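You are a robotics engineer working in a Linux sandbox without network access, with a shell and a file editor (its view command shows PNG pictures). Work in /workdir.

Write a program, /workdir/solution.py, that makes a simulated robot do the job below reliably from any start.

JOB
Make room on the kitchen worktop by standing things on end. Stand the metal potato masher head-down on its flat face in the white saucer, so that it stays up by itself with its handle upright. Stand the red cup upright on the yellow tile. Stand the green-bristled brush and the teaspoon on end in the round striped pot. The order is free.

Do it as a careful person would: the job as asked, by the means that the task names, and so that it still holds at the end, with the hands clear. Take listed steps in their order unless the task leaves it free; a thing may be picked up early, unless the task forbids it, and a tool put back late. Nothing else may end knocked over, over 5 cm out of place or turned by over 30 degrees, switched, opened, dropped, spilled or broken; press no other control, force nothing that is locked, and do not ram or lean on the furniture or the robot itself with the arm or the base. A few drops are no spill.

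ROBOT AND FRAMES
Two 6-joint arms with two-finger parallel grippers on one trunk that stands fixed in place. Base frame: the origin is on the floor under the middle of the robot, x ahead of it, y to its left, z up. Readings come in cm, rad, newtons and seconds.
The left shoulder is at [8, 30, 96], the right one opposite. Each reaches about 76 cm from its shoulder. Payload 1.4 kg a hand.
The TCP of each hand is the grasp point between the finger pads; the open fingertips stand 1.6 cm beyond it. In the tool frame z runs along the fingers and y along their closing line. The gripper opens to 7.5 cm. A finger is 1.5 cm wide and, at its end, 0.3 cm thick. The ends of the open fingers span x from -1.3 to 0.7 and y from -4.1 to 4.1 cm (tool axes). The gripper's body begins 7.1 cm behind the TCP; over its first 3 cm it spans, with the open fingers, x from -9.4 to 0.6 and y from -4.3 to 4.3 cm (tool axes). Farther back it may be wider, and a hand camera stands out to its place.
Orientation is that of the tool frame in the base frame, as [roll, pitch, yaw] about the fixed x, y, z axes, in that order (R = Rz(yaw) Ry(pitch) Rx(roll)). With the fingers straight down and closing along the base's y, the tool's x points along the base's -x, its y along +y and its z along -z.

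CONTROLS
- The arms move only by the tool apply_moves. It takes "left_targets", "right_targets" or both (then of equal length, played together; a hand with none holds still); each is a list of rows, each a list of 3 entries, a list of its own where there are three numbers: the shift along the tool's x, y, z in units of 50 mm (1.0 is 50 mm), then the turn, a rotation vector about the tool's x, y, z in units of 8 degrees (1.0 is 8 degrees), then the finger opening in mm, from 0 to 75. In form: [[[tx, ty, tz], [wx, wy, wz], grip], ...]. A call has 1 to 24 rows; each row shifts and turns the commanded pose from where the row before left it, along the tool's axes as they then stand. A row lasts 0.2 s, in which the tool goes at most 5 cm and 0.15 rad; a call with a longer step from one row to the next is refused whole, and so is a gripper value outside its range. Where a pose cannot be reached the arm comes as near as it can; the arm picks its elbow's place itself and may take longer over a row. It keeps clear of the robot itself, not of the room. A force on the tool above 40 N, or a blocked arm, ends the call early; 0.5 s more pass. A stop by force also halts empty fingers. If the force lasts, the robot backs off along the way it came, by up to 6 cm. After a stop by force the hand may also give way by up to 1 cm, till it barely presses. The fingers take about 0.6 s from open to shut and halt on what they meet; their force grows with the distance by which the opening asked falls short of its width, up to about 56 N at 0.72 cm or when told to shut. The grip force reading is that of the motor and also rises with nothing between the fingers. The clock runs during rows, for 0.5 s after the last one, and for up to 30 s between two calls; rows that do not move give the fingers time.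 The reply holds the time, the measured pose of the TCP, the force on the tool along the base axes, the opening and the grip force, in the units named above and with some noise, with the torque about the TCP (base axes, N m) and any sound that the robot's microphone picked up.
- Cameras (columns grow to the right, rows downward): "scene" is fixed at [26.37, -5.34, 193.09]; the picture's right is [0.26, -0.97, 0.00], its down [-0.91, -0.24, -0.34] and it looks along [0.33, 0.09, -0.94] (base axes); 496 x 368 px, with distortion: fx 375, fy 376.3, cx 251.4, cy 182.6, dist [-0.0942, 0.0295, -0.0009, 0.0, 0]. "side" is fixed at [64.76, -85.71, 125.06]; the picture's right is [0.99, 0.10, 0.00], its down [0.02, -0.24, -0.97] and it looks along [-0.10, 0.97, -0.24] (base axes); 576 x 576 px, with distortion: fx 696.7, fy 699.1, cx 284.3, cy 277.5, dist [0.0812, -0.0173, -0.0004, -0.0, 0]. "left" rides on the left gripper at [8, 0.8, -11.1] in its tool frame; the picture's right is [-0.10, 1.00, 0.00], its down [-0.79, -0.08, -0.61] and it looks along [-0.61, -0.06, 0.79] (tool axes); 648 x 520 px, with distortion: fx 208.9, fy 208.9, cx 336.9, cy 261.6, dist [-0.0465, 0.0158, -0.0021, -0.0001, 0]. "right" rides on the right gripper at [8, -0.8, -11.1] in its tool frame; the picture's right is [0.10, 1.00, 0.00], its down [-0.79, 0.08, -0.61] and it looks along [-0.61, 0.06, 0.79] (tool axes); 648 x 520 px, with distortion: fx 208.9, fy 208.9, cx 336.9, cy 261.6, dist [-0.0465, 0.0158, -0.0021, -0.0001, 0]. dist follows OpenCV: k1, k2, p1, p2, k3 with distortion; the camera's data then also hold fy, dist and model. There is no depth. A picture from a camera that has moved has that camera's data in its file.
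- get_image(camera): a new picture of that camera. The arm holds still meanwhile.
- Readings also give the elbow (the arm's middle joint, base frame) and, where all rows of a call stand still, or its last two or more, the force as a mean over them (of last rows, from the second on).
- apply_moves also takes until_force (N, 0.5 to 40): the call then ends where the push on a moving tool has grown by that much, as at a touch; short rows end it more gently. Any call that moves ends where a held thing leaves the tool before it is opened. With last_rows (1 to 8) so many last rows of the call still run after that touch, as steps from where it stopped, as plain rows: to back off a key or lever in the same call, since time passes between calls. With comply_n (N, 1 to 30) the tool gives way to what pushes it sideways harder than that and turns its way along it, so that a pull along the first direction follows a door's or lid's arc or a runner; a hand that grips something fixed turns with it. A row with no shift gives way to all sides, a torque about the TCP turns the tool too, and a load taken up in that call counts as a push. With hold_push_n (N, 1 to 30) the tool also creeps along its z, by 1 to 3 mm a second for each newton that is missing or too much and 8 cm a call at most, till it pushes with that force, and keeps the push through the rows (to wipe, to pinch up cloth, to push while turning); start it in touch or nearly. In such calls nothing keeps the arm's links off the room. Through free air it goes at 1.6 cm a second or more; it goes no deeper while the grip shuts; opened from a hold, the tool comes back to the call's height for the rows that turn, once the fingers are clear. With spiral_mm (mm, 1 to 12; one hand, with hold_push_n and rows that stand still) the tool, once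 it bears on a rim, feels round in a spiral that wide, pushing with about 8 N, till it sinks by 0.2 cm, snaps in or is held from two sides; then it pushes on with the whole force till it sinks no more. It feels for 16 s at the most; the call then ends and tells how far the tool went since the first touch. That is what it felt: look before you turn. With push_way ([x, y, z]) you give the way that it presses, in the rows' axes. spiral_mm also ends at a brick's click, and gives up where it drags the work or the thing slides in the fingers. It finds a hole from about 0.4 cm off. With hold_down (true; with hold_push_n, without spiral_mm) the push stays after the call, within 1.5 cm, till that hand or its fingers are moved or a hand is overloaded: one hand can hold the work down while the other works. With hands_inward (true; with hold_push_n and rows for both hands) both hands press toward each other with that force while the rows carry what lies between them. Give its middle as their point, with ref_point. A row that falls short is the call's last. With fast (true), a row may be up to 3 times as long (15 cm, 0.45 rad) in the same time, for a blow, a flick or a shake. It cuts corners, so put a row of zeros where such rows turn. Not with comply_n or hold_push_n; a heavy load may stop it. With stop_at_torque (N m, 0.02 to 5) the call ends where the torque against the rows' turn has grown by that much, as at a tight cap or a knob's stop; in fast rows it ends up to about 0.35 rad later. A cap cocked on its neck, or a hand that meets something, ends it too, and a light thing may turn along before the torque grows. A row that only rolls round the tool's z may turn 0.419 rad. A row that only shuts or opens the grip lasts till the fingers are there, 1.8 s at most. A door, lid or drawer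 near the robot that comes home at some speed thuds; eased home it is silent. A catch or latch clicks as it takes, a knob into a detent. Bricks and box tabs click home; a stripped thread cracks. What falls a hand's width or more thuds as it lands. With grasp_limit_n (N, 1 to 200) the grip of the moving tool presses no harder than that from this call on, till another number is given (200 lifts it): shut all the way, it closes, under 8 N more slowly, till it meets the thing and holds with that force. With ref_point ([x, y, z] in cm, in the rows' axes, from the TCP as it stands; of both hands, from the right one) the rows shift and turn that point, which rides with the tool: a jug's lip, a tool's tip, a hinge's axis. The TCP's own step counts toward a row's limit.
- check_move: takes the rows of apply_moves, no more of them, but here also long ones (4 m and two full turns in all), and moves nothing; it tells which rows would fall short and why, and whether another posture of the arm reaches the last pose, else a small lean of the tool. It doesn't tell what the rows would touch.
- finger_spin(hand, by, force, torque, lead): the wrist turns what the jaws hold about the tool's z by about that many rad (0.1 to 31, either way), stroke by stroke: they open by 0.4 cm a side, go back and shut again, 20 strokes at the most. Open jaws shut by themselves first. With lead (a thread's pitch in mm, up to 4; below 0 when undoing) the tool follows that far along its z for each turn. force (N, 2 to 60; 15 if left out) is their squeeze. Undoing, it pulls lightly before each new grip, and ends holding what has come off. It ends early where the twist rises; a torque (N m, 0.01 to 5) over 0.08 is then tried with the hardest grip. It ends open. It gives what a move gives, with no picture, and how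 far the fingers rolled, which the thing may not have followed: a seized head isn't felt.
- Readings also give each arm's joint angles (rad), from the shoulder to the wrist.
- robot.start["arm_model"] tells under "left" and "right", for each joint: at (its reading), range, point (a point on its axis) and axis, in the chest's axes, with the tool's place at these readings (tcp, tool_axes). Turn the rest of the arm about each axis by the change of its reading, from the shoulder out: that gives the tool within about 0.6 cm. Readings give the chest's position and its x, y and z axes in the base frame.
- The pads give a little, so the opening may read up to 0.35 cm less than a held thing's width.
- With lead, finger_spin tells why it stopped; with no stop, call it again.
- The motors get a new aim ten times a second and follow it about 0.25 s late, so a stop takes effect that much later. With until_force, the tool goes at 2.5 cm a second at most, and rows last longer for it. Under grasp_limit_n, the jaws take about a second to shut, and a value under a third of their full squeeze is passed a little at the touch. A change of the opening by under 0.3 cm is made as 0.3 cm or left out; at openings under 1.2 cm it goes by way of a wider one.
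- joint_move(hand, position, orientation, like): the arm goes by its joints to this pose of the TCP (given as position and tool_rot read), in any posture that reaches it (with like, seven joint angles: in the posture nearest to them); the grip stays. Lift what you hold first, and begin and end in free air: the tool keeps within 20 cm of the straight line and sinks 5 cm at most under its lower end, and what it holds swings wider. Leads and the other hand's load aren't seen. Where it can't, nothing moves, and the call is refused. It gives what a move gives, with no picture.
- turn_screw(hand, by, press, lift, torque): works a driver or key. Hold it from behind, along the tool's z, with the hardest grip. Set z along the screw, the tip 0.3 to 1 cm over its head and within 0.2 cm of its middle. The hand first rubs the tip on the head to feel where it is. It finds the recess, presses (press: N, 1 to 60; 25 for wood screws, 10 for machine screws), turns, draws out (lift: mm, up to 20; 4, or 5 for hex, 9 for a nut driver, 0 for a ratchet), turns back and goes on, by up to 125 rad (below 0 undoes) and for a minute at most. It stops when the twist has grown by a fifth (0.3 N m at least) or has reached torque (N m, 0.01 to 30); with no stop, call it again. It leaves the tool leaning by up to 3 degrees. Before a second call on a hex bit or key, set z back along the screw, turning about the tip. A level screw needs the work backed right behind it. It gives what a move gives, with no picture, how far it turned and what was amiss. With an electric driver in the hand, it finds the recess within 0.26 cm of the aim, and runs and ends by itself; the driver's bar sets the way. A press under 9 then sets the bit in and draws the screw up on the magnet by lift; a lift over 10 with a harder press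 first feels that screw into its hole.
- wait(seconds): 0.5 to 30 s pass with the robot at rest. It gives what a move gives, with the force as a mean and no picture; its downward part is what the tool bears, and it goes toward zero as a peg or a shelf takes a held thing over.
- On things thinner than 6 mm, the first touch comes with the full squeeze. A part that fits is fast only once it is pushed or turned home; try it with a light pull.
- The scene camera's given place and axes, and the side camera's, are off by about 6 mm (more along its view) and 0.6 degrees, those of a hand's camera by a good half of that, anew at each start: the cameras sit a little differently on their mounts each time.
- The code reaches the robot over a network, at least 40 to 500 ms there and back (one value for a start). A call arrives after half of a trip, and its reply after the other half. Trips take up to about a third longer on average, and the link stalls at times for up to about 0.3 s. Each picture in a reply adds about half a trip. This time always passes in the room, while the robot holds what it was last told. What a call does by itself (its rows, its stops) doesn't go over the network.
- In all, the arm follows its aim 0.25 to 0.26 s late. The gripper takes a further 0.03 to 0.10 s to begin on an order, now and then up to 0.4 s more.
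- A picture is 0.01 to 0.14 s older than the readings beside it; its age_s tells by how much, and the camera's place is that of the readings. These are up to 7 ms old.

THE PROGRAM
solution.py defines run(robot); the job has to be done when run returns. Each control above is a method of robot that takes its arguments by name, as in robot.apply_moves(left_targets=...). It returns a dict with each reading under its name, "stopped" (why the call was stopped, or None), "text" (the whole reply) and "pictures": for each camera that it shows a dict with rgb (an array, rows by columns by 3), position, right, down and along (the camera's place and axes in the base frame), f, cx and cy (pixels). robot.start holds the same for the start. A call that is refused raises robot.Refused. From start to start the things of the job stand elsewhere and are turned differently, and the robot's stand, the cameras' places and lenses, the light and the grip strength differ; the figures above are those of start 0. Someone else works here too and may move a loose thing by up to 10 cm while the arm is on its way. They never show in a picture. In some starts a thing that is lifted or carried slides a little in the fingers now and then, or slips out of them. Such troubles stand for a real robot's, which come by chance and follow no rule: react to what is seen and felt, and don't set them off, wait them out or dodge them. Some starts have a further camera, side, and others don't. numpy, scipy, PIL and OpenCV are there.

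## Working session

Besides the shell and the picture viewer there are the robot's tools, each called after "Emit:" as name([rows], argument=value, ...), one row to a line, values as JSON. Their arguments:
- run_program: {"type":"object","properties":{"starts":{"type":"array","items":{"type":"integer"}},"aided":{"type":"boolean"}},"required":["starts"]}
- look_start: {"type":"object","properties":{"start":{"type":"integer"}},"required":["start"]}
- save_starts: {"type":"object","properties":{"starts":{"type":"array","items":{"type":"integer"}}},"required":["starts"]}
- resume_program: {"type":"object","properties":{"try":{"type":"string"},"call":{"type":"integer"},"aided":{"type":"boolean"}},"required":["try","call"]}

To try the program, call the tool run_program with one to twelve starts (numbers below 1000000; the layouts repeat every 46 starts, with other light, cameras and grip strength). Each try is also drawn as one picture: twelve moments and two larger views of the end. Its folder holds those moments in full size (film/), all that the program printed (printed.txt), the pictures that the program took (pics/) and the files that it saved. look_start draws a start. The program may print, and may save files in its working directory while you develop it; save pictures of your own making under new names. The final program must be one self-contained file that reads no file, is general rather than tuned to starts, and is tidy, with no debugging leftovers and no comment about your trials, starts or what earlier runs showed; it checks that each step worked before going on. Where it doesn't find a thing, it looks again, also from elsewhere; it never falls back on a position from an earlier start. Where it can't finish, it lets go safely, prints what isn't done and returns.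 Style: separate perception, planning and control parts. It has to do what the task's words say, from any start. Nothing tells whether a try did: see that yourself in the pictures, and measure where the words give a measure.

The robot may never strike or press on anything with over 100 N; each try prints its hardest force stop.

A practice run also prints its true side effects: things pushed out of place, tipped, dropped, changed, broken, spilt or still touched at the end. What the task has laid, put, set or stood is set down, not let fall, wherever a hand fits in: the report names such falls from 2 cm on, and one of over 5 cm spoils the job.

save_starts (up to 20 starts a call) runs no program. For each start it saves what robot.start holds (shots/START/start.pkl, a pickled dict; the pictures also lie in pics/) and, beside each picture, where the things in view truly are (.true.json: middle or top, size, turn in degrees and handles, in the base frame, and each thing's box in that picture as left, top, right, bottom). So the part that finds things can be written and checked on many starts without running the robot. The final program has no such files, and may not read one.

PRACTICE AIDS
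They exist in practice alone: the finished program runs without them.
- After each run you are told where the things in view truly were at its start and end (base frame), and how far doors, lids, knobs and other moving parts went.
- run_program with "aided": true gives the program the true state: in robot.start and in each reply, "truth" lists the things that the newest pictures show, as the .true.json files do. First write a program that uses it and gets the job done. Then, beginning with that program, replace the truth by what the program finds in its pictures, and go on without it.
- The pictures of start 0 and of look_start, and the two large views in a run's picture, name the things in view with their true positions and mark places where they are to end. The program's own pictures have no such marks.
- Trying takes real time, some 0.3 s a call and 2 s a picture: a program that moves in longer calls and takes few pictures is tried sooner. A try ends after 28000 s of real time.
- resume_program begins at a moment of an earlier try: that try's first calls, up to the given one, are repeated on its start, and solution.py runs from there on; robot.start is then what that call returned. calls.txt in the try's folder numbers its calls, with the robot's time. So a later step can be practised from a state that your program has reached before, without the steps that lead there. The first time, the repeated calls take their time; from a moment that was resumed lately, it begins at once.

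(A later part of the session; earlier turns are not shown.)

View /workdir/view/gv.png

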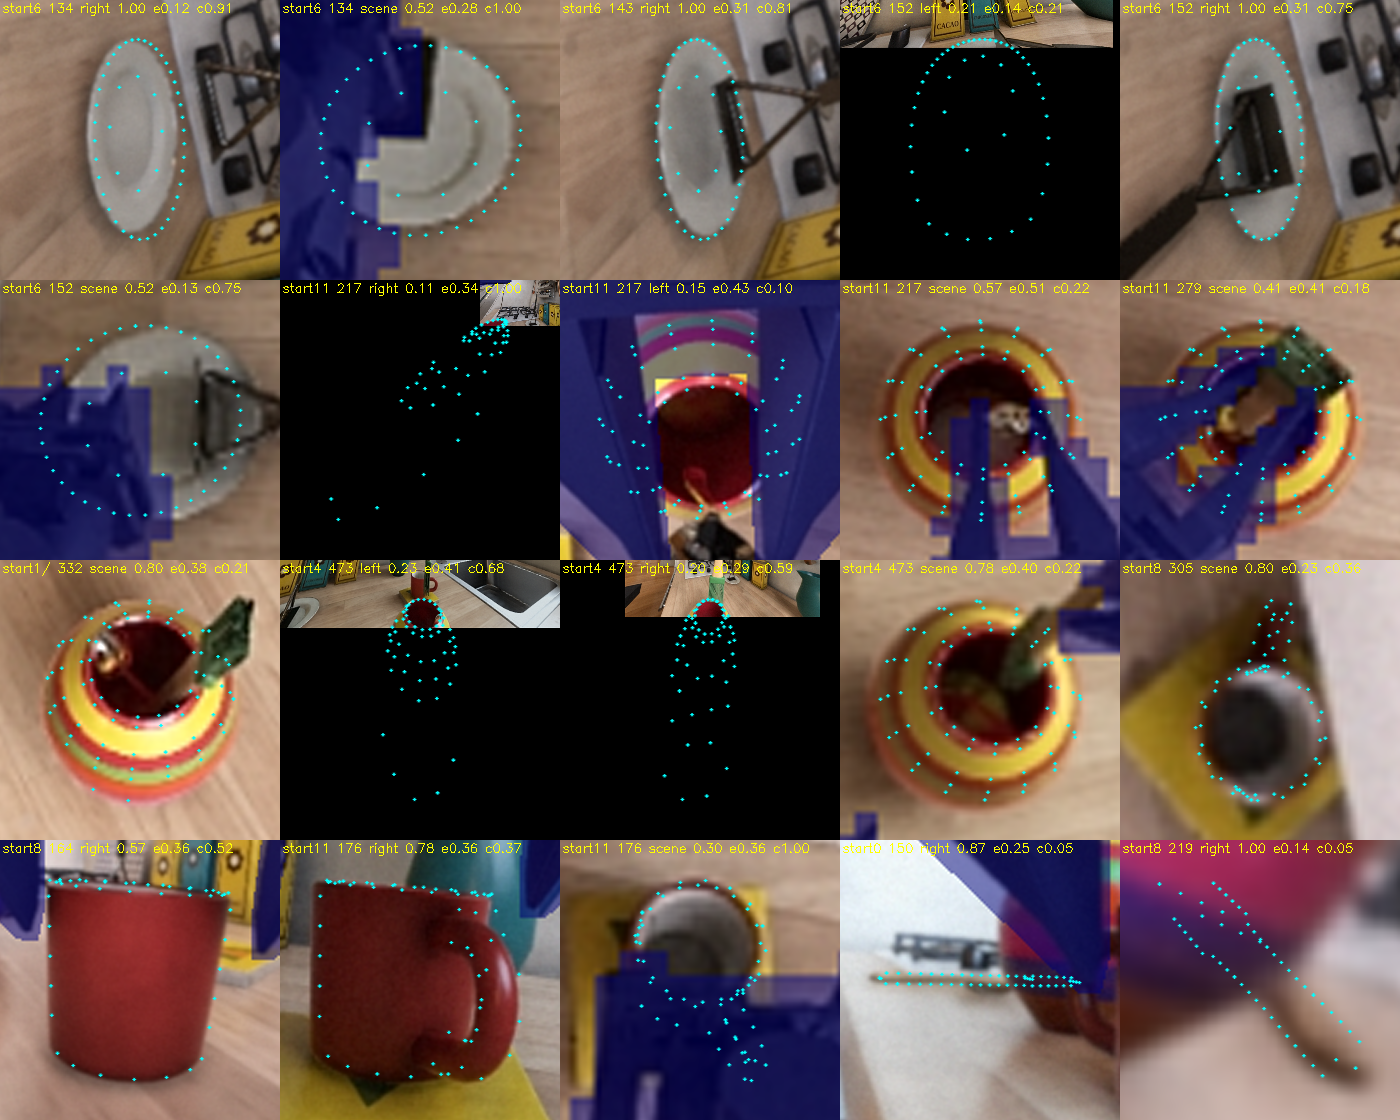

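```bash
cd /workdir/dev; export OMP_NUM_THREADS=1; python3 lg.py 009_start6/ mc 248 290 | cut -c1-170 | grep -v SETB; cat fake.py
```

```text
253 #136 r 65.8 -10.0 95.2 lag 0.6 0.0 1.9 -0.2 -2.8 0.2 g0/6.26 F2 2 -1 
256 #137 r 64.7 -10.3 100.2 lag -0.9 -0.4 -3.9 0.3 5.9 0.5 g0/6.26 F-4 0 5 
258 #138 r 69.8 -8.8 107.8 lag -2.4 -0.7 -12.7 0.5 16.9 1.0 g0/6.26 F1 1 17 
258 pic47 right ee cup->72.0 -9.5 95.2 y-36
263 #141 r 69.7 -8.7 113.9 lag -5.9 -0.7 -22.1 1.7 29.8 1.2 g0/6.26 F6 2 6 stopped in row 3 (right hand): the arm was blocked; the commanded pose is now the measured one
266 #142 r 70.5 -9.8 101.0 lag -4.5 -12.0 -2.2 -10.7 10.3 -4.5 g0/6.26 F-196 -54 -54 stopped in row 5 (right hand): the force on the tool passed its limit at 40 N (the re
270 #143 r 72.2 -9.3 93.9 lag -3.4 -13.5 4.8 3.5 9.1 0.6 g0/6.22 F-257 -67 -30 stopped in row 1 (right hand): the arm was blocked (hand on something outside); the command
272 #144 r 72.2 -9.4 93.9 lag -6.0 -11.4 4.7 12.0 8.6 4.9 g0/6.22 F-259 -65 -30 stopped in row 1 (right hand): the arm was blocked (hand on something outside); the comman
274 #145 r 72.2 -9.5 93.9 lag -0.0 0.0 1.0 -0.0 0.5 0.1 g0/6.22 F-260 -65 -30 stopped in row 1 (right hand): the arm was blocked (hand on something outside); the commande
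274 RELEASE cup at 72.9 -9.0 89.9
275 #146 r 72.2 -9.5 93.9 lag -0.0 0.0 0.0 0.0 0.0 0.0 g75/6.49 F-258 -66 -30 stopped in row 1 (right hand): the arm was blocked (hand on something outside); the commande
275 PLAN teaspoon left cost 2.3 berth tcp -6.0 0.0 1.5 z 0.34 -0.00 -0.94
286 #147 r 72.2 -9.5 93.9 lag -43.2 -37.4 21.1 49.9 10.6 31.7 g75/7.51 F-258 -66 -30 stopped in row 1 (right hand): the arm was blocked (hand on something outside); the c
287 #148 r 72.2 -9.5 93.9 lag -43.2 -37.4 21.1 49.9 10.6 31.7 g75/7.51 F-259 -66 -29 stopped in row 1 (right hand): the arm was blocked (hand on something outside); the c
287 pic49 scene ee cup->75.2 -9.9 94.0 y-35
287 PLAN teaspoon left cost 2.3 berth tcp -6.0 0.0 1.5 z 0.34 -0.00 -0.94
"""offline kinematic simulator: fake robot + eyes from truth.  fake.py "(layouts)" [v]"""
from data import *
import sol, io, contextlib
cv2.setNumThreads(1)
class Refused(Exception): pass
class FakeRobot:
    Refused=Refused
    def __init__(s,n,trouble=0):
        s.start=load(n); t=truth(n); s.rng=np.random.default_rng(n); s.trouble=trouble
        s.true={k:tpose(k,t[NAMES[k]]) for k in NAMES if NAMES[k] in t}
        s.arms={h:Arm(h) for h in HANDS}; s.aim={h:readpose(s.start,h) for h in HANDS}; s.q={h:s.arms[h].joints(s.aim[h]) for h in HANDS}
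        s.w={h:7.5 for h in HANDS}; s.held={}; s.t=0; s.calls=0; s.pics=0; s.gap=(9,''); s.inpot=set()
    def apply_moves(s,**k):
        (key,rows),=k.items(); h=key.split('_')[0]; A=s.arms[h]; s.calls+=1; s.t+=.8; stop=None; Q=[]
        if len(rows)>24 or any(np.linalg.norm(r[0])>1 or np.linalg.norm(r[1])*8*DEG>.15 or not 0<=r[2]<=75 for r in rows): raise Refused('long')
        for t,w,g in rows:
            s.t+=.2; s.aim[h]=s.aim[h]@screw(np.r_[np.array(t)*5,np.array(w)*8*DEG]); c=A.joints(s.aim[h]); H=Motion.FRICTION*s.rng.uniform(.6,1.6,6)
            s.q[h]=np.clip(s.q[h],c-H,c+H); T=A.tool(s.q[h]); Q.append(s.q[h])
            if h in s.held:
                k,G=s.held[h]; s.true[k]=T@G
                if g>0:
                    del s.held[h]; s.settle(k)
                elif s.rng.uniform()<s.trouble*.01 and s.true[k][2,3]>92.5:
                    if s.rng.uniform()<.5: del s.held[h]; s.settle(k,True); stop='left the tool'; s.w[h]=0; s.aim[h]=T; break
                    s.held[h]=k,screw(s.rng.normal(size=6)*[.7,0,.7,0,.12,0])@G
            elif g==0 and s.w[h]>0:
                k=min(('masher','cup','teaspoon','brush'),key=lambda k:SH[k].distance(apply(inverse(s.true[k]),origin(T))))
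                if SH[k].distance(apply(inverse(s.true[k]),origin(T)))<(3.3 if k=='cup' else 1.8):
                    s.held[h]=k,inverse(s.plan.hold.seated); s.w[h]={'masher':.44,'cup':6.3,'teaspoon':.6,'brush':s.plan.hold.width}[k]
            if h not in s.held: s.w[h]=g/10
        if len(rows)>5 and s.job.world.hob.pose is not None or s.job.world.hob.pose is None: s.check(h,np.array(Q))
        r={'stopped':stop,'time':s.t}
        for h in HANDS:
            T=s.arms[h].tool(s.q[h]); r.update({h+'_position':origin(T),h+'_tool_rot':Rotation.from_matrix(T[:3,:3]).as_euler('xyz'),h+'_grip_width':s.w[h]})
        return r
    def check(s,h,Q):
        sp=Space(s.job.eyes,h); sp.boxes=np.concatenate([Space.KITCHEN[1:]+origin(s.true['hob']),Space.TRUNK])
        sp.things=[Thing(SH[k],pose=P) for k,P in s.true.items() if k!='hob' and k not in s.inpot and not(h in s.held and s.held[h][0]==k) and k!=getattr(s,'target',0)]
        g=sp.clearance(Q,s.w[h]).min()
        if g<s.gap[0]: s.gap=(g,f'{h[0]}@{s.t:.0f}')
    def settle(s,k,slip=False):
        P=s.true[k]; low=apply(P,SH[k].hull); low=low[low[:,2].argmin()]
        if k in('teaspoon','brush') and np.linalg.norm(low[:2]-s.true['pot'][:2,3])<3: s.inpot.add(k); return
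        R=SH[k].rests; r=R[np.argmax(R[:,2,:3]@P[2,:3])]
        if slip: r=R[s.rng.integers(len(R))]
        L=P@inverse(r); z=91+sum(t*(apart(L,s.true[b])<d) for b,d,t in(('tile',5,1.2),('saucer',3,.45)))
        s.true[k]=shift(*L[:2,3],z)@turn('z',np.arctan2(L[1,0],L[0,0]))@r
def simulate(n,trouble=0,verbose=False):
    R=FakeRobot(n,trouble); log=[]
    def note(kind,*a):
        if kind=='plan': R.plan=Plan(a[1],a[2],None); R.target=a[0]; log.append(f'{a[0][:3]}:{a[1][0]}{a[2].cost:.1f}{"" if a[3] else ">"}')
        if kind=='setback': log.append(f'[{R.t:.0f} {a[0][:44]}]')
        if verbose and kind=='move': print(f'{R.t:.0f}',a[0][0],f1(origin(a[1])),a[2])
    sol.note=note; j=R.job=Job(R); W=j.world
    def see(cams=(),*w):
        R.pics+=len(cams)
        for th in [W.hob]+W.loose:
            if th.hand: th.pose=R.true[th.name]
            elif not th.stowed and th.name in R.true: th.pose,th.lost=R.true[th.name],False
        return []
    def pic(c): R.pics+=1
    def fg(th,v,tool): th.grasp=R.held[th.hand][1]
    j.eyes.picture=pic; j.eyes.calibrate=j.eyes.look=see; W.follow_grasp=fg
    t=time.process_time(); o=io.StringIO()
    with contextlib.redirect_stdout(sys.stdout if verbose else o): j.run()
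    print(n,'OK' if 'All four' in o.getvalue() else 'FAIL',f'move {R.t:.0f}s calls {R.calls} pics {R.pics} cpu {time.process_time()-t:.0f} gap {R.gap[0]:.1f}{R.gap[1]}',' '.join(log),flush=True)
f1=lambda v,p=1:' '.join(f'{x:.{p}f}' for x in np.ravel(v))
if __name__=='__main__':
    for n in eval(sys.argv[1]): simulate(n,float(sys.argv[2]) if len(sys.argv)>2 else 0,len(sys.argv)>3)
    import resource; print('MB',resource.getrusage(0).ru_maxrss//1024)
```

```bash
cd /workdir; ls; ls dev; wc -l src/*.py; cat dev/build.sh
```

```text
dev
pics
runs
shots
solution.py
src
start0
view
a.txt
b.txt
ba0.py
ba1.py
ba2.py
ba3.py
build.sh
cal1.py
cal2.py
cal3.py
common.py
data.py
ed.py
explore1.py
explore2.py
explore3.py
explore_base.py
fake.py
fit0.py
fq.py
fr.py
gv.py
gw.py
hy.pkl
hy.py
hy2.py
jl.py
kin0.py
lay.py
lg.py
logger.py
m10.py
m2.py
m3.py
m4.py
m5.py
m6.py
m7.py
m8.py
m9.py
mc.py
meas.py
mos.py
plantest.py
prof.py
slide.py
sol.py
sp1.py
sv.py
t.py
x1.py
    27 src/p0_header.py
   179 src/p1_geometry.py
   254 src/p2_shapes.py
   116 src/p3_views.py
   190 src/p4_calib.py
   193 src/p5_fit.py
   297 src/p6_world.py
   432 src/p7_plan.py
   260 src/p8_control.py
   157 src/p9_job.py
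  2105 total
#!/bin/bash
cd /workdir; cat src/p*.py > dev/sol.py; cat dev/sol.py dev/logger.py $1 > solution.py; python3 -m pyflakes solution.py 2>/dev/null; python3 -c "import ast;ast.parse(open('solution.py').read())"
```

```bash
cd /workdir; cat src/p0*.py src/p1*.py src/p2*.py
```

```text
"""Stand a masher in a saucer, a cup on a tile, and a brush and a teaspoon in a pot.

Lengths are in cm and angles in rad. A pose is a 4 x 4 matrix in the base frame;
most functions take whole arrays of poses at once.
"""
import collections
import contextlib
import copy
import itertools
from dataclasses import dataclass, field, replace

import cv2
import numpy as np
from scipy import ndimage, sparse
from scipy.spatial.distance import cdist
from scipy.spatial.transform import Rotation

HANDS = ("left", "right")
WORKTOP = 91.0
X, Y, UP = np.eye(3)
DEG = np.pi / 180


class Setback(Exception):
    """A step did not work out; the job looks again and decides anew."""


# ======================================================================
# Geometry and kinematics
# ======================================================================

def unit(v):
    return v / np.maximum(np.linalg.norm(v, axis=-1, keepdims=True), 1e-9)


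def shift(x, y=None, z=None):
    """Translation by a vector, or by three numbers."""
    v = np.asarray(x, float) if y is None else np.stack(np.broadcast_arrays(x, y, z), -1)
    pose = np.tile(np.eye(4), v.shape[:-1] + (1, 1))
    pose[..., :3, 3] = v
    return pose


def turn(axis, angle):
    """Rotation about the axis 'x', 'y' or 'z'."""
    i, j = {"x": (1, 2), "y": (2, 0), "z": (0, 1)}[axis]
    pose = np.tile(np.eye(4), np.shape(angle) + (1, 1))
    pose[..., i, i] = pose[..., j, j] = np.cos(angle)
    pose[..., j, i] = np.sin(angle)
    pose[..., i, j] = -np.sin(angle)
    return pose


def screw(twist):
    """Pose from six numbers: a translation and a rotation vector."""
    twist = np.asarray(twist, float)
    pose = shift(twist[..., :3])
    matrices = Rotation.from_rotvec(twist[..., 3:].reshape(-1, 3)).as_matrix()
    pose[..., :3, :3] = matrices.reshape(twist.shape[:-1] + (3, 3))
    return pose


def unscrew(pose):
    vectors = Rotation.from_matrix(pose[..., :3, :3].reshape(-1, 3, 3)).as_rotvec()
    return np.concatenate([pose[..., :3, 3], vectors.reshape(pose.shape[:-2] + (3,))], -1)


def inverse(pose):
    result = pose.copy()
    result[..., :3, :3] = np.swapaxes(pose[..., :3, :3], -1, -2)
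    result[..., :3, 3] = -np.einsum("...ji,...j->...i", pose[..., :3, :3], pose[..., :3, 3])
    return result


def apply(pose, points):
    """Points (n, 3) or one point (3,), given in the pose's frame."""
    points = np.asarray(points, pose.dtype)
    if points.ndim == 1:
        return pose[..., :3, :3] @ points + pose[..., :3, 3]
    return points @ np.swapaxes(pose[..., :3, :3], -1, -2) + pose[..., None, :3, 3]


def origin(pose):
    return pose[..., :3, 3]


def apart(a, b):
    """Level distance between two poses."""
    return np.linalg.norm(a[..., :2, 3] - b[..., :2, 3], axis=-1)


def offset(a, b, lever=10.0):
    """How far two poses differ, counting their turn by what it does at a lever's end."""
    twist = unscrew(inverse(a) @ b)
    return np.linalg.norm(twist[..., :3], axis=-1) + lever * np.linalg.norm(twist[..., 3:], axis=-1)


def angle_between(a, b):
    return np.arccos(np.clip(np.sum(unit(a) * unit(b), -1), -1, 1))


def grid(*axes):
    """Every combination of the axes' values, as one flat array for each axis."""
    return [a.ravel() for a in np.meshgrid(*axes, indexing="ij")]


def batches(count, size):
    """The numbers up to a count, in runs of about a size."""
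    return np.array_split(np.arange(count), count // size + 1)


def subdivide(start, goal, marks, step):
    """Postures between two, so dense that the marks on the arm move about a step at a time."""
    moves = np.diff(marks(np.linspace(start, goal, 5)), axis=0)
    return np.linspace(start, goal, int(4 * np.linalg.norm(moves, axis=-1).max() / step) + 2)


def opposite(hand):
    return HANDS[1 - HANDS.index(hand)]


def tool_pose(position, heading, tilt, roll=0.0):
    """Tool whose fingers are tilted from straight down toward the heading."""
    return shift(position) @ turn("z", heading) @ turn("y", np.pi - tilt) @ turn("z", roll)


@dataclass
class Arm:
    """Kinematics from an arm's joint readings: yaw, three pitches, side and roll.

    Without errors it gives the pose that the robot reads, with them the true one.
    errors: 6 joint offsets, 3 sags of the pitch joints, 3 for a shift of the whole arm.
    """
    hand: str
    errors: np.ndarray = field(default_factory=lambda: np.zeros(12))

    SHOULDER, UPPER, FORE, WRIST, TOOL = 2.0, 26.4, (-6.0, 0, 24.5), 7.4, (4.4, 0, 16.65)
    LOW = np.array([-2.5, -1.53, 0.3, -1.535, -1.535, -2.059])
    HIGH = np.array([2.5, 2.05, 3.05, 1.535, 1.535, 2.059])
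    HOME = np.array([0, 0.137, 2.065, 0.935, 0, 0])

    def __post_init__(self):
        """The position readings are about right at home, in spite of the offsets."""
        self.side = 1 if self.hand == "left" else -1
        self.base = np.array([6.0, 30.0 * self.side, 96.0])
        drift = origin(self._chain(self.HOME + self._offset(self.HOME))[-1]
                       - self._chain(self.HOME)[-1])
        self.base += self.errors[9:] - drift

    def _offset(self, q):
        chain = np.triu(np.ones((3, 3)))
        lever = np.sin(q[..., 1:4] @ chain - [0, 0.24, 0]) @ chain.T
        offset = self.errors[:6] + np.zeros_like(q)
        offset[..., 1:4] += self.errors[6:9] * (lever - [1.5, 1.2, 0.5])
        return offset

    def _chain(self, q):
        q = np.moveaxis(q, -1, 0)
        upper = shift(self.base) @ turn("z", q[0]) @ shift(self.SHOULDER, 0, 0) @ turn("y", q[1])
        fore = upper @ shift(0, 0, self.UPPER) @ turn("y", q[2])
        wrist = fore @ shift(self.FORE) @ turn("y", q[3])
        knuckle = wrist @ shift(0, 0, self.WRIST) @ turn("x", q[4])
        return upper, fore, wrist, knuckle @ turn("z", q[5]) @ shift(self.TOOL)

    def links(self, q):
        """Poses of upper arm, forearm, wrist and tool."""
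        q = np.asarray(q, float)
        return self._chain(q + self._offset(q))

    def tool(self, q):
        return self.links(q)[-1]

    def joints(self, tool):
        """Joint readings for tool poses; the elbow is beyond its end where the arm is too short."""
        x, y, z = np.moveaxis(apply(tool, -np.array(self.TOOL)) - self.base, -1, 0)
        yaw = np.arctan2(y, x)
        cos, sin = np.cos(yaw)[..., None], np.sin(yaw)[..., None]
        ahead = cos * tool[..., 0, :3] + sin * tool[..., 1, :3]
        aside = cos * tool[..., 1, :3] - sin * tool[..., 0, :3]
        pitch = (np.arctan2(ahead[..., 2], tool[..., 2, 2]) + 1) % (2 * np.pi) - 1
        side = -np.arcsin(np.clip(aside[..., 2], -1, 1))
        roll = np.arctan2(aside[..., 0], aside[..., 1])
        out = np.hypot(x, y) - self.SHOULDER - self.WRIST * np.sin(pitch)
        up = z - self.WRIST * np.cos(pitch)
        upper, fore = self.UPPER, np.linalg.norm(self.FORE)
        cosine = (out ** 2 + up ** 2 - upper ** 2 - fore ** 2) / (2 * upper * fore)
        bend = np.arccos(np.clip(cosine, -1, 1))
        shoulder = np.arctan2(out, up) - np.arctan2(fore * np.sin(bend),
                                                    upper + fore * np.cos(bend))
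        elbow = bend + np.arctan2(-self.FORE[0], self.FORE[2])
        q = np.stack([yaw, shoulder, elbow, pitch - shoulder - elbow, side, roll], -1)
        return q - self._offset(q - self.errors[:6])

    def outlooks(self):
        """A stock of postures with the hand over the worktop, and their tool poses."""
        limits = np.array([(-1.1, 1.1), (-0.8, 1.7), (0.5, 2.7), (-1.4, 1.4), (-1.2, 1.2), (-1.8, 1.8)])
        q = np.random.default_rng(0).uniform(*limits.T, (60000, 6))
        tools = np.concatenate([self.tool(some) for some in np.split(q, 10)])
        fit = (tools[:, 0, 3] > 24) & (np.abs(tools[:, 2, 3] - 113) < 17) & (tools[:, 2, 2] < 0.3)
        return q[fit], tools[fit]

    def leeway(self, q):
        """How far the joints are from their ends; below zero where out of reach."""
        return np.minimum(q - self.LOW, self.HIGH - q).min(-1)


# ======================================================================
# Shapes of the things and of the robot
# ======================================================================

def line(*corners, step=1.0):
    """Points along a polyline and its direction there. Further columns are carried along."""
    corners = np.array(corners, float)
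    runs = np.diff(corners[:, :3], axis=0)
    marks = np.r_[0, np.cumsum(np.linalg.norm(runs, axis=1))]
    count = max(1, round(marks[-1] / step))
    at = (np.arange(count) + 0.5) * marks[-1] / count
    points = np.stack([np.interp(at, marks, column) for column in corners.T], 1)
    return points, unit(runs[np.searchsorted(marks, at) - 1])


def ring(radius, z, count, x=0.0):
    angles = 2 * np.pi * (np.arange(count) + 0.5) / count
    out = np.stack([np.cos(angles), np.sin(angles), 0 * angles], 1)
    return out * radius + [x, 0, z], np.cross(UP, out)


def box(x, y, z, step):
    """Outline of a level rectangle, counter-clockwise."""
    return line((x, y, z), (-x, y, z), (-x, -y, z), (x, -y, z), (x, y, z), step=step)


def facing(tangents, slope):
    """Outward normals of a level outline, raised by slope; zero where seen from all sides."""
    if slope is None:
        return 0 * tangents
    return np.cross(tangents, UP) * np.cos(slope * DEG) + UP * np.sin(slope * DEG)


def crease(curve, slope=None):
    """Edge probes on a sharp edge: point, tangent, two half axes (none) and normal."""
    points, tangents = curve
    return np.stack([points, tangents, 0 * points, 0 * points, facing(tangents, slope)], 1)


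def rod(curve, thin, normal=0):
    """Edge probes on both outlines of a rod; its points carry half width and half thickness."""
    points, tangents = curve
    across = unit(np.cross(tangents, thin))
    axes = [across * points[:, 3:4], np.cross(across, tangents) * points[:, 4:5], 0 * across + normal]
    return np.concatenate([np.stack([points[:, :3], side * tangents] + axes, 1)
                           for side in (1, -1)])


def spots(colour, *curves, slope=None, normal=0):
    """Colour probes: the colour's name, points and normals."""
    return (colour, np.concatenate([points[:, :3] for points, _ in curves]),
            facing(np.concatenate([tangents for _, tangents in curves]), slope) + normal)


def lathe(*profile):
    """Dense points on a body of revolution, from (radius, z) corners."""
    points = line(*[(r, 0, z) for r, z in profile], step=0.25)[0]
    return np.concatenate([ring(r, z, 4 + int(r * 25))[0] for r, _, z in points])


def strip(*corners, thin):
    """Dense points in a rod; its corners carry half width and half thickness."""
    points, tangents = line(*corners, step=0.2)
    across = unit(np.cross(tangents, thin))
    return np.concatenate([points[:, :3] + a * across * points[:, 3:4]
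                           + b * np.cross(across, tangents) * points[:, 4:5]
                           for a in np.linspace(-1, 1, 1 + 2 * int(4 * points[:, 3].max() + 1))
                           for b in (-1, 1)])


class Shape:
    """A thing in its own frame, whose origin is where it rests on the worktop.

    edges and spots are probes to find it with, solid is a cloud of points that fills it,
    and rests are the ways it can lie, the usual one first.
    """
    CELL, BORDER = 0.25, 5.0

    def __init__(self, name, edges, spots=(), solid=(), rests=(np.eye(4),)):
        self.name, self.spots, self.rests = name, spots, np.array(rests)
        self.edges = np.concatenate(edges).astype(np.float32)
        self.middle = (self.edges[:, 0].min(0) + self.edges[:, 0].max(0)) / 2
        if solid:
            cloud = np.concatenate(solid)
            self.corner = cloud.min(0) - self.BORDER
            cells = np.rint((cloud - self.corner) / self.CELL).astype(int)
            empty = np.ones(cells.max(0) + int(self.BORDER / self.CELL), bool)
            empty[tuple(cells.T)] = False
            self.distances = (ndimage.distance_transform_edt(empty) * self.CELL).astype(np.float32)
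            self.hull = self._spread_out(cloud, 40)

    @staticmethod
    def _spread_out(cloud, count):
        chosen, gaps = [], np.linalg.norm(cloud - cloud.mean(0), axis=1)
        for _ in range(count):
            chosen.append(cloud[gaps.argmax()])
            gaps = np.minimum(gaps if len(chosen) > 1 else np.inf,
                              np.linalg.norm(cloud - chosen[-1], axis=1))
        return np.array(chosen)

    def distance(self, points):
        """Distance from the thing to points given in its frame."""
        cells = np.ascontiguousarray((points.reshape(-1, 3) - self.corner).T, np.float32) / self.CELL
        inside = np.clip(cells, 0, np.float32(self.distances.shape)[:, None] - 1)
        near = self.distances[tuple((inside + 0.5).astype(np.int32))]
        return (near + np.sqrt(np.sum((cells - inside) ** 2, 0)) * self.CELL).reshape(points.shape[:-1])


def masher_shape():
    handle = (0, 0, 7.5, 0.8, 0.22), (0, 0, 24.5, 0.8, 0.22)
    wires = [(x, 0, z, 0.22, 0.22) for x, z in ((-2.85, 0.7), (0, 7.4), (2.85, 0.7))]
    eye = [(1.13 * np.sin(a), 0, 25.7 - 1.13 * np.cos(a), 0.17, 0.17)
           for a in np.linspace(0, 2 * np.pi, 9)]
    plate = (-3.3, 0, 0.15, 1.75, 0.15), (3.3, 0, 0.15, 1.75, 0.15)
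    return Shape(
        "masher",
        [rod(line(*handle, step=1.4), Y), rod(line(*wires, step=1.4), Y), rod(line(*eye), Y),
         crease(box(3.3, 1.75, 0.15, 1.0))],
        [spots("steel", line(*handle, step=2.5)), spots("dark", box(2.3, 0.9, 0.3, 2.2))],
        [strip(*handle, thin=Y), strip(*wires, thin=Y), strip(*eye, thin=Y), strip(*plate, thin=UP)],
        [np.eye(4), shift(0, 12, 1.75) @ turn("x", 93.4 * DEG),
         shift(12, 0, 3.3) @ turn("y", -94.5 * DEG)])


def cup_shape():
    body = (0, 0, 0.5, 2.78, 2.78), (0, 0, 5.9, 3.25, 3.25)
    handle = [(x, 0, z, 0.5, 0.5) for x, z in ((3.3, 5.0), (5.2, 5.0), (6.2, 4.4), (6.5, 3.3),
                                               (6.1, 2.1), (5.0, 1.45), (3.0, 1.3))]
    return Shape(
        "cup",
        [rod(line(*body), Y), rod(line(*handle), Y, X + UP), crease(ring(2.97, 5.92, 20)),
         crease(ring(3.22, 5.95, 16), 150), crease(ring(2.68, 0.2, 16), -15)],
        [spots("red", ring(3.1, 4.6, 8), ring(2.85, 1.8, 8), slope=-5),
         spots("red", line(*handle[:4], step=0.9), normal=X + UP),
         spots("pale", ring(1.8, 5.9, 5), slope=90)],
        [lathe((0, 0), (2.65, 0), (3.2, 6)), strip(*handle, thin=Y)],
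        [np.eye(4)] + [shift(0, 0, 2.6) @ turn("y", 84.3 * DEG) @ turn("z", side * 65 * DEG)
                       for side in (1, -1)])


def spoon_shape():
    handle = [(-7, 0, 0.12, 0.33, 0.1), (-5.5, 0, 0.18, 0.38, 0.1), (-4, 0, 0.35, 0.36, 0.1),
              (-2, 0, 0.7, 0.3, 0.1), (0, 0, 1.0, 0.22, 0.1), (2.3, 0, 1.3, 0.18, 0.1)]
    angles = np.linspace(0, 2 * np.pi, 17)
    rim = np.stack([4.72 - 2.3 * np.cos(angles), -1.45 * np.sin(angles),
                    1.05 + 0.25 * np.cos(angles)], 1)
    bowl = [(x, 0, 0.65, y, 0.3 * y) for x, y, _ in rim[8:] * (1, 1, 0)]
    return Shape(
        "teaspoon",
        [rod(line(*handle, step=0.8), UP), crease(line(*rim[1:-1], step=0.7)),
         crease(line((-7, 0.1, 0.12), (-7, -0.1, 0.12)))],
        [],
        [strip(*handle, thin=UP), strip(*bowl, thin=UP)],
        [np.eye(4), shift(0, 0, 1.6) @ turn("y", -5 * DEG) @ turn("x", np.pi)])


def brush_shape():
    handle = [(-10.3, 0, 0.55, 0.85, 0.5), (-7.5, 0, 0.55, 0.95, 0.5), (-3, 0, 0.55, 0.8, 0.5),
              (1, 0, 0.55, 0.95, 0.5), (4.3, 0, 0.55, 1.25, 0.5)]
    head = (4.3, 0, 0.55, 1.7, 0.55), (10.3, 0, 0.55, 1.75, 0.45)
    return Shape(
        "brush",
        [rod(line(*handle), UP), rod(line(*head), UP),
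         crease(line((4.3, -1.2, 0.8), (4.3, 1.2, 0.8), step=0.6)),
         crease(line((10.3, -1.4, 0.55), (10.3, 1.4, 0.55), step=0.7)),
         crease(line((-10.3, -0.5, 0.55), (-10.3, 0.5, 0.55), step=0.5))],
        [spots("green", *[line((4.5, y, 0.7), (10.1, y, 0.7), step=1.4) for y in (-0.9, 0.9)])],
        [strip(*handle, thin=UP), strip(*head, thin=UP)])


def pot_shape():
    wall = ((3.6, 0), (4.0, 1.1), (5.3, 2.4), (6.0, 4.0), (6.3, 5.8), (5.9, 8.1), (5.5, 9.2),
            (4.9, 10.1), (3.7, 11.5), (3.3, 11.9), (2.9, 11.7))
    stripes = ((3.2, 11.95, None), (3.7, 11.55, 50), (4.9, 10.1, 35), (5.5, 9.15, 25),
               (5.8, 8.1, 15), (5.9, 3.9, -15))
    return Shape(
        "pot",
        [crease(ring(r, z, 16), slope) for r, z, slope in stripes],
        [spots("yellow", ring(4.3, 10.85, 10), slope=45),
         spots("green", ring(5.68, 8.6, 10), slope=15)],
        [lathe(*wall)])


def saucer_shape():
    return Shape(
        "saucer",
        [crease(ring(6.5, 1.2, 40)), crease(ring(3.8, 0.5, 8))],
        [spots("white", ring(5.5, 1.2, 10), ring(2.2, 0.5, 4)), spots("wood", ring(8.5, 0, 8))],
        [lathe((0, 0.4), (3.75, 0.4), (4.9, 1.2), (6.5, 1.6))])


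def tile_shape():
    return Shape(
        "tile",
        [crease(box(5.2, 5.2, 1.2, 1.0))],
        [spots("yellow", box(4.3, 4.3, 1.2, 2.2)), spots("wood", ring(9.5, 0, 6))],
        [strip((-5.25, 0, 0.6, 5.25, 0.55), (5.25, 0, 0.6, 5.25, 0.55), thin=UP)])


def hob_shape():
    """The row of knobs, from the front one on, with the hob's and the worktop's edges."""
    knobs = (0, 12, 24)
    return Shape(
        "hob",
        [rod(line((x, 0, 1, 1.6, 1.6), (x, 0, 3.2, 1.5, 1.5), step=0.7), Y) for x in knobs]
        + [crease(line((-5, -5, 0.3), (30, -5, 0.3), step=3)),
           crease(line((-14.7, -60, 0), (-14.7, 10, 0), step=4))],
        [spots("dark", *[ring(0.6, 2.2, 3, x) for x in knobs]),
         spots("white", line((-5, -3.4, 0.6), (29, -3.4, 0.6), step=6)),
         spots("wood", line((-11, -20, 0), (-11, 10, 0), step=6))])


def fingers_shape():
    """The open fingers' outlines toward the hand's camera, in the tool frame."""
    outline = np.array([(-4.1, 3.75, -3.65), (-0.45, 3.75, 1.25), (0.45, 3.8, 1.58),
                        (0.47, 4.05, 1.55), (0.75, 4.36, -1.55), (1.1, 5.75, -5.7)])
    return Shape("fingers", [crease(line(*outline * (1, side, 1), step=0.3)) for side in (1, -1)])


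class Body:
    """Balls (x, y, z, radius) that fill an arm, in the frames of its links."""
    UPPER = [(0, 0, z, 3.5) for z in (15, 20)] + [(0, 0, 26.4, 4.8)]
    FORE = [(-4.5, 0, 3, 4.2)] + [(-6, 0, z, 3.2) for z in (8, 12, 16, 20)]
    WRIST = [(0, 0, 0, 4.5), (0, 0, 7.4, 3.8), (-6.6, 0, 7.4, 4.2)]
    HAND = ([(-4.4, 0, z, 3.2) for z in (-9, -12.5)] + [(-8, 0, -10, 2.4)]
            + [(x, y, -7.6, 1.9) for x in (-0.8, -4.4, -8) for y in (-3.2, 0, 3.2)]
            + [(x, 0, -11.4, 1.2) for x in (0.5, 3, 5.5)] + [(8.5, 0, -11.6, 2.1)])
    # Balls (x, z, radius) that lie behind a finger's pad, from the tip on.
    FINGER = np.array([(0, 1.15, 0.45), (0.1, 0.3, 0.55), (-0.9, 0, 0.55), (0.1, -0.9, 0.7),
                       (-1.9, -1.3, 0.7), (0, -2.4, 0.95), (-3.4, -2.9, 0.95), (-0.2, -4.3, 1.3),
                       (-5.6, -4.4, 1.1), (-0.3, -6, 1.4), (-8.4, -5.7, 1.3)])
    RADII = np.r_[np.array(UPPER + FORE + WRIST + HAND)[:, 3], np.tile(FINGER[:, 2], 2)]
    LINKS = slice(0, len(UPPER + FORE + WRIST))
    FINGERS = slice(-2 * len(FINGER), None)

    @classmethod
    def centres(cls, links, opening):
        """The balls' centres, for the links' poses."""
        x, z, radius = cls.FINGER.T
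        fingers = [np.stack([x, side * (opening / 2 + radius), z], 1) for side in (1, -1)]
        parts = [np.array(part)[:, :3] for part in (cls.UPPER, cls.FORE, cls.WRIST, cls.HAND)]
        parts[-1] = np.concatenate([parts[-1]] + fingers)
        return np.concatenate([apply(link, part) for link, part in zip(links, parts)], -2)

    @staticmethod
    def blocks(opening):
        """Corners of convex blocks that hold what a hand's camera sees of the hand."""
        finger = np.array([(0.6, 0, 1.7), (-0.6, 0, 1.5), (0.6, 0.4, 1.7), (1.2, 2.3, -5.4),
                           (1.2, 2.3, -6.6), (1.2, 0, -6.6), (-6, 0, -6), (-5, 2, -7)])
        return [(finger + (0, opening / 2, 0)) * (1, side, 1) for side in (1, -1)] + [
            np.stack(grid((1.1, -9), (-4.6, 4.6), (-5.9, -8.4)), 1),
            np.stack(grid((-1.5, -6), (-2.8, 2.8), (-8, -15)), 1)]
```

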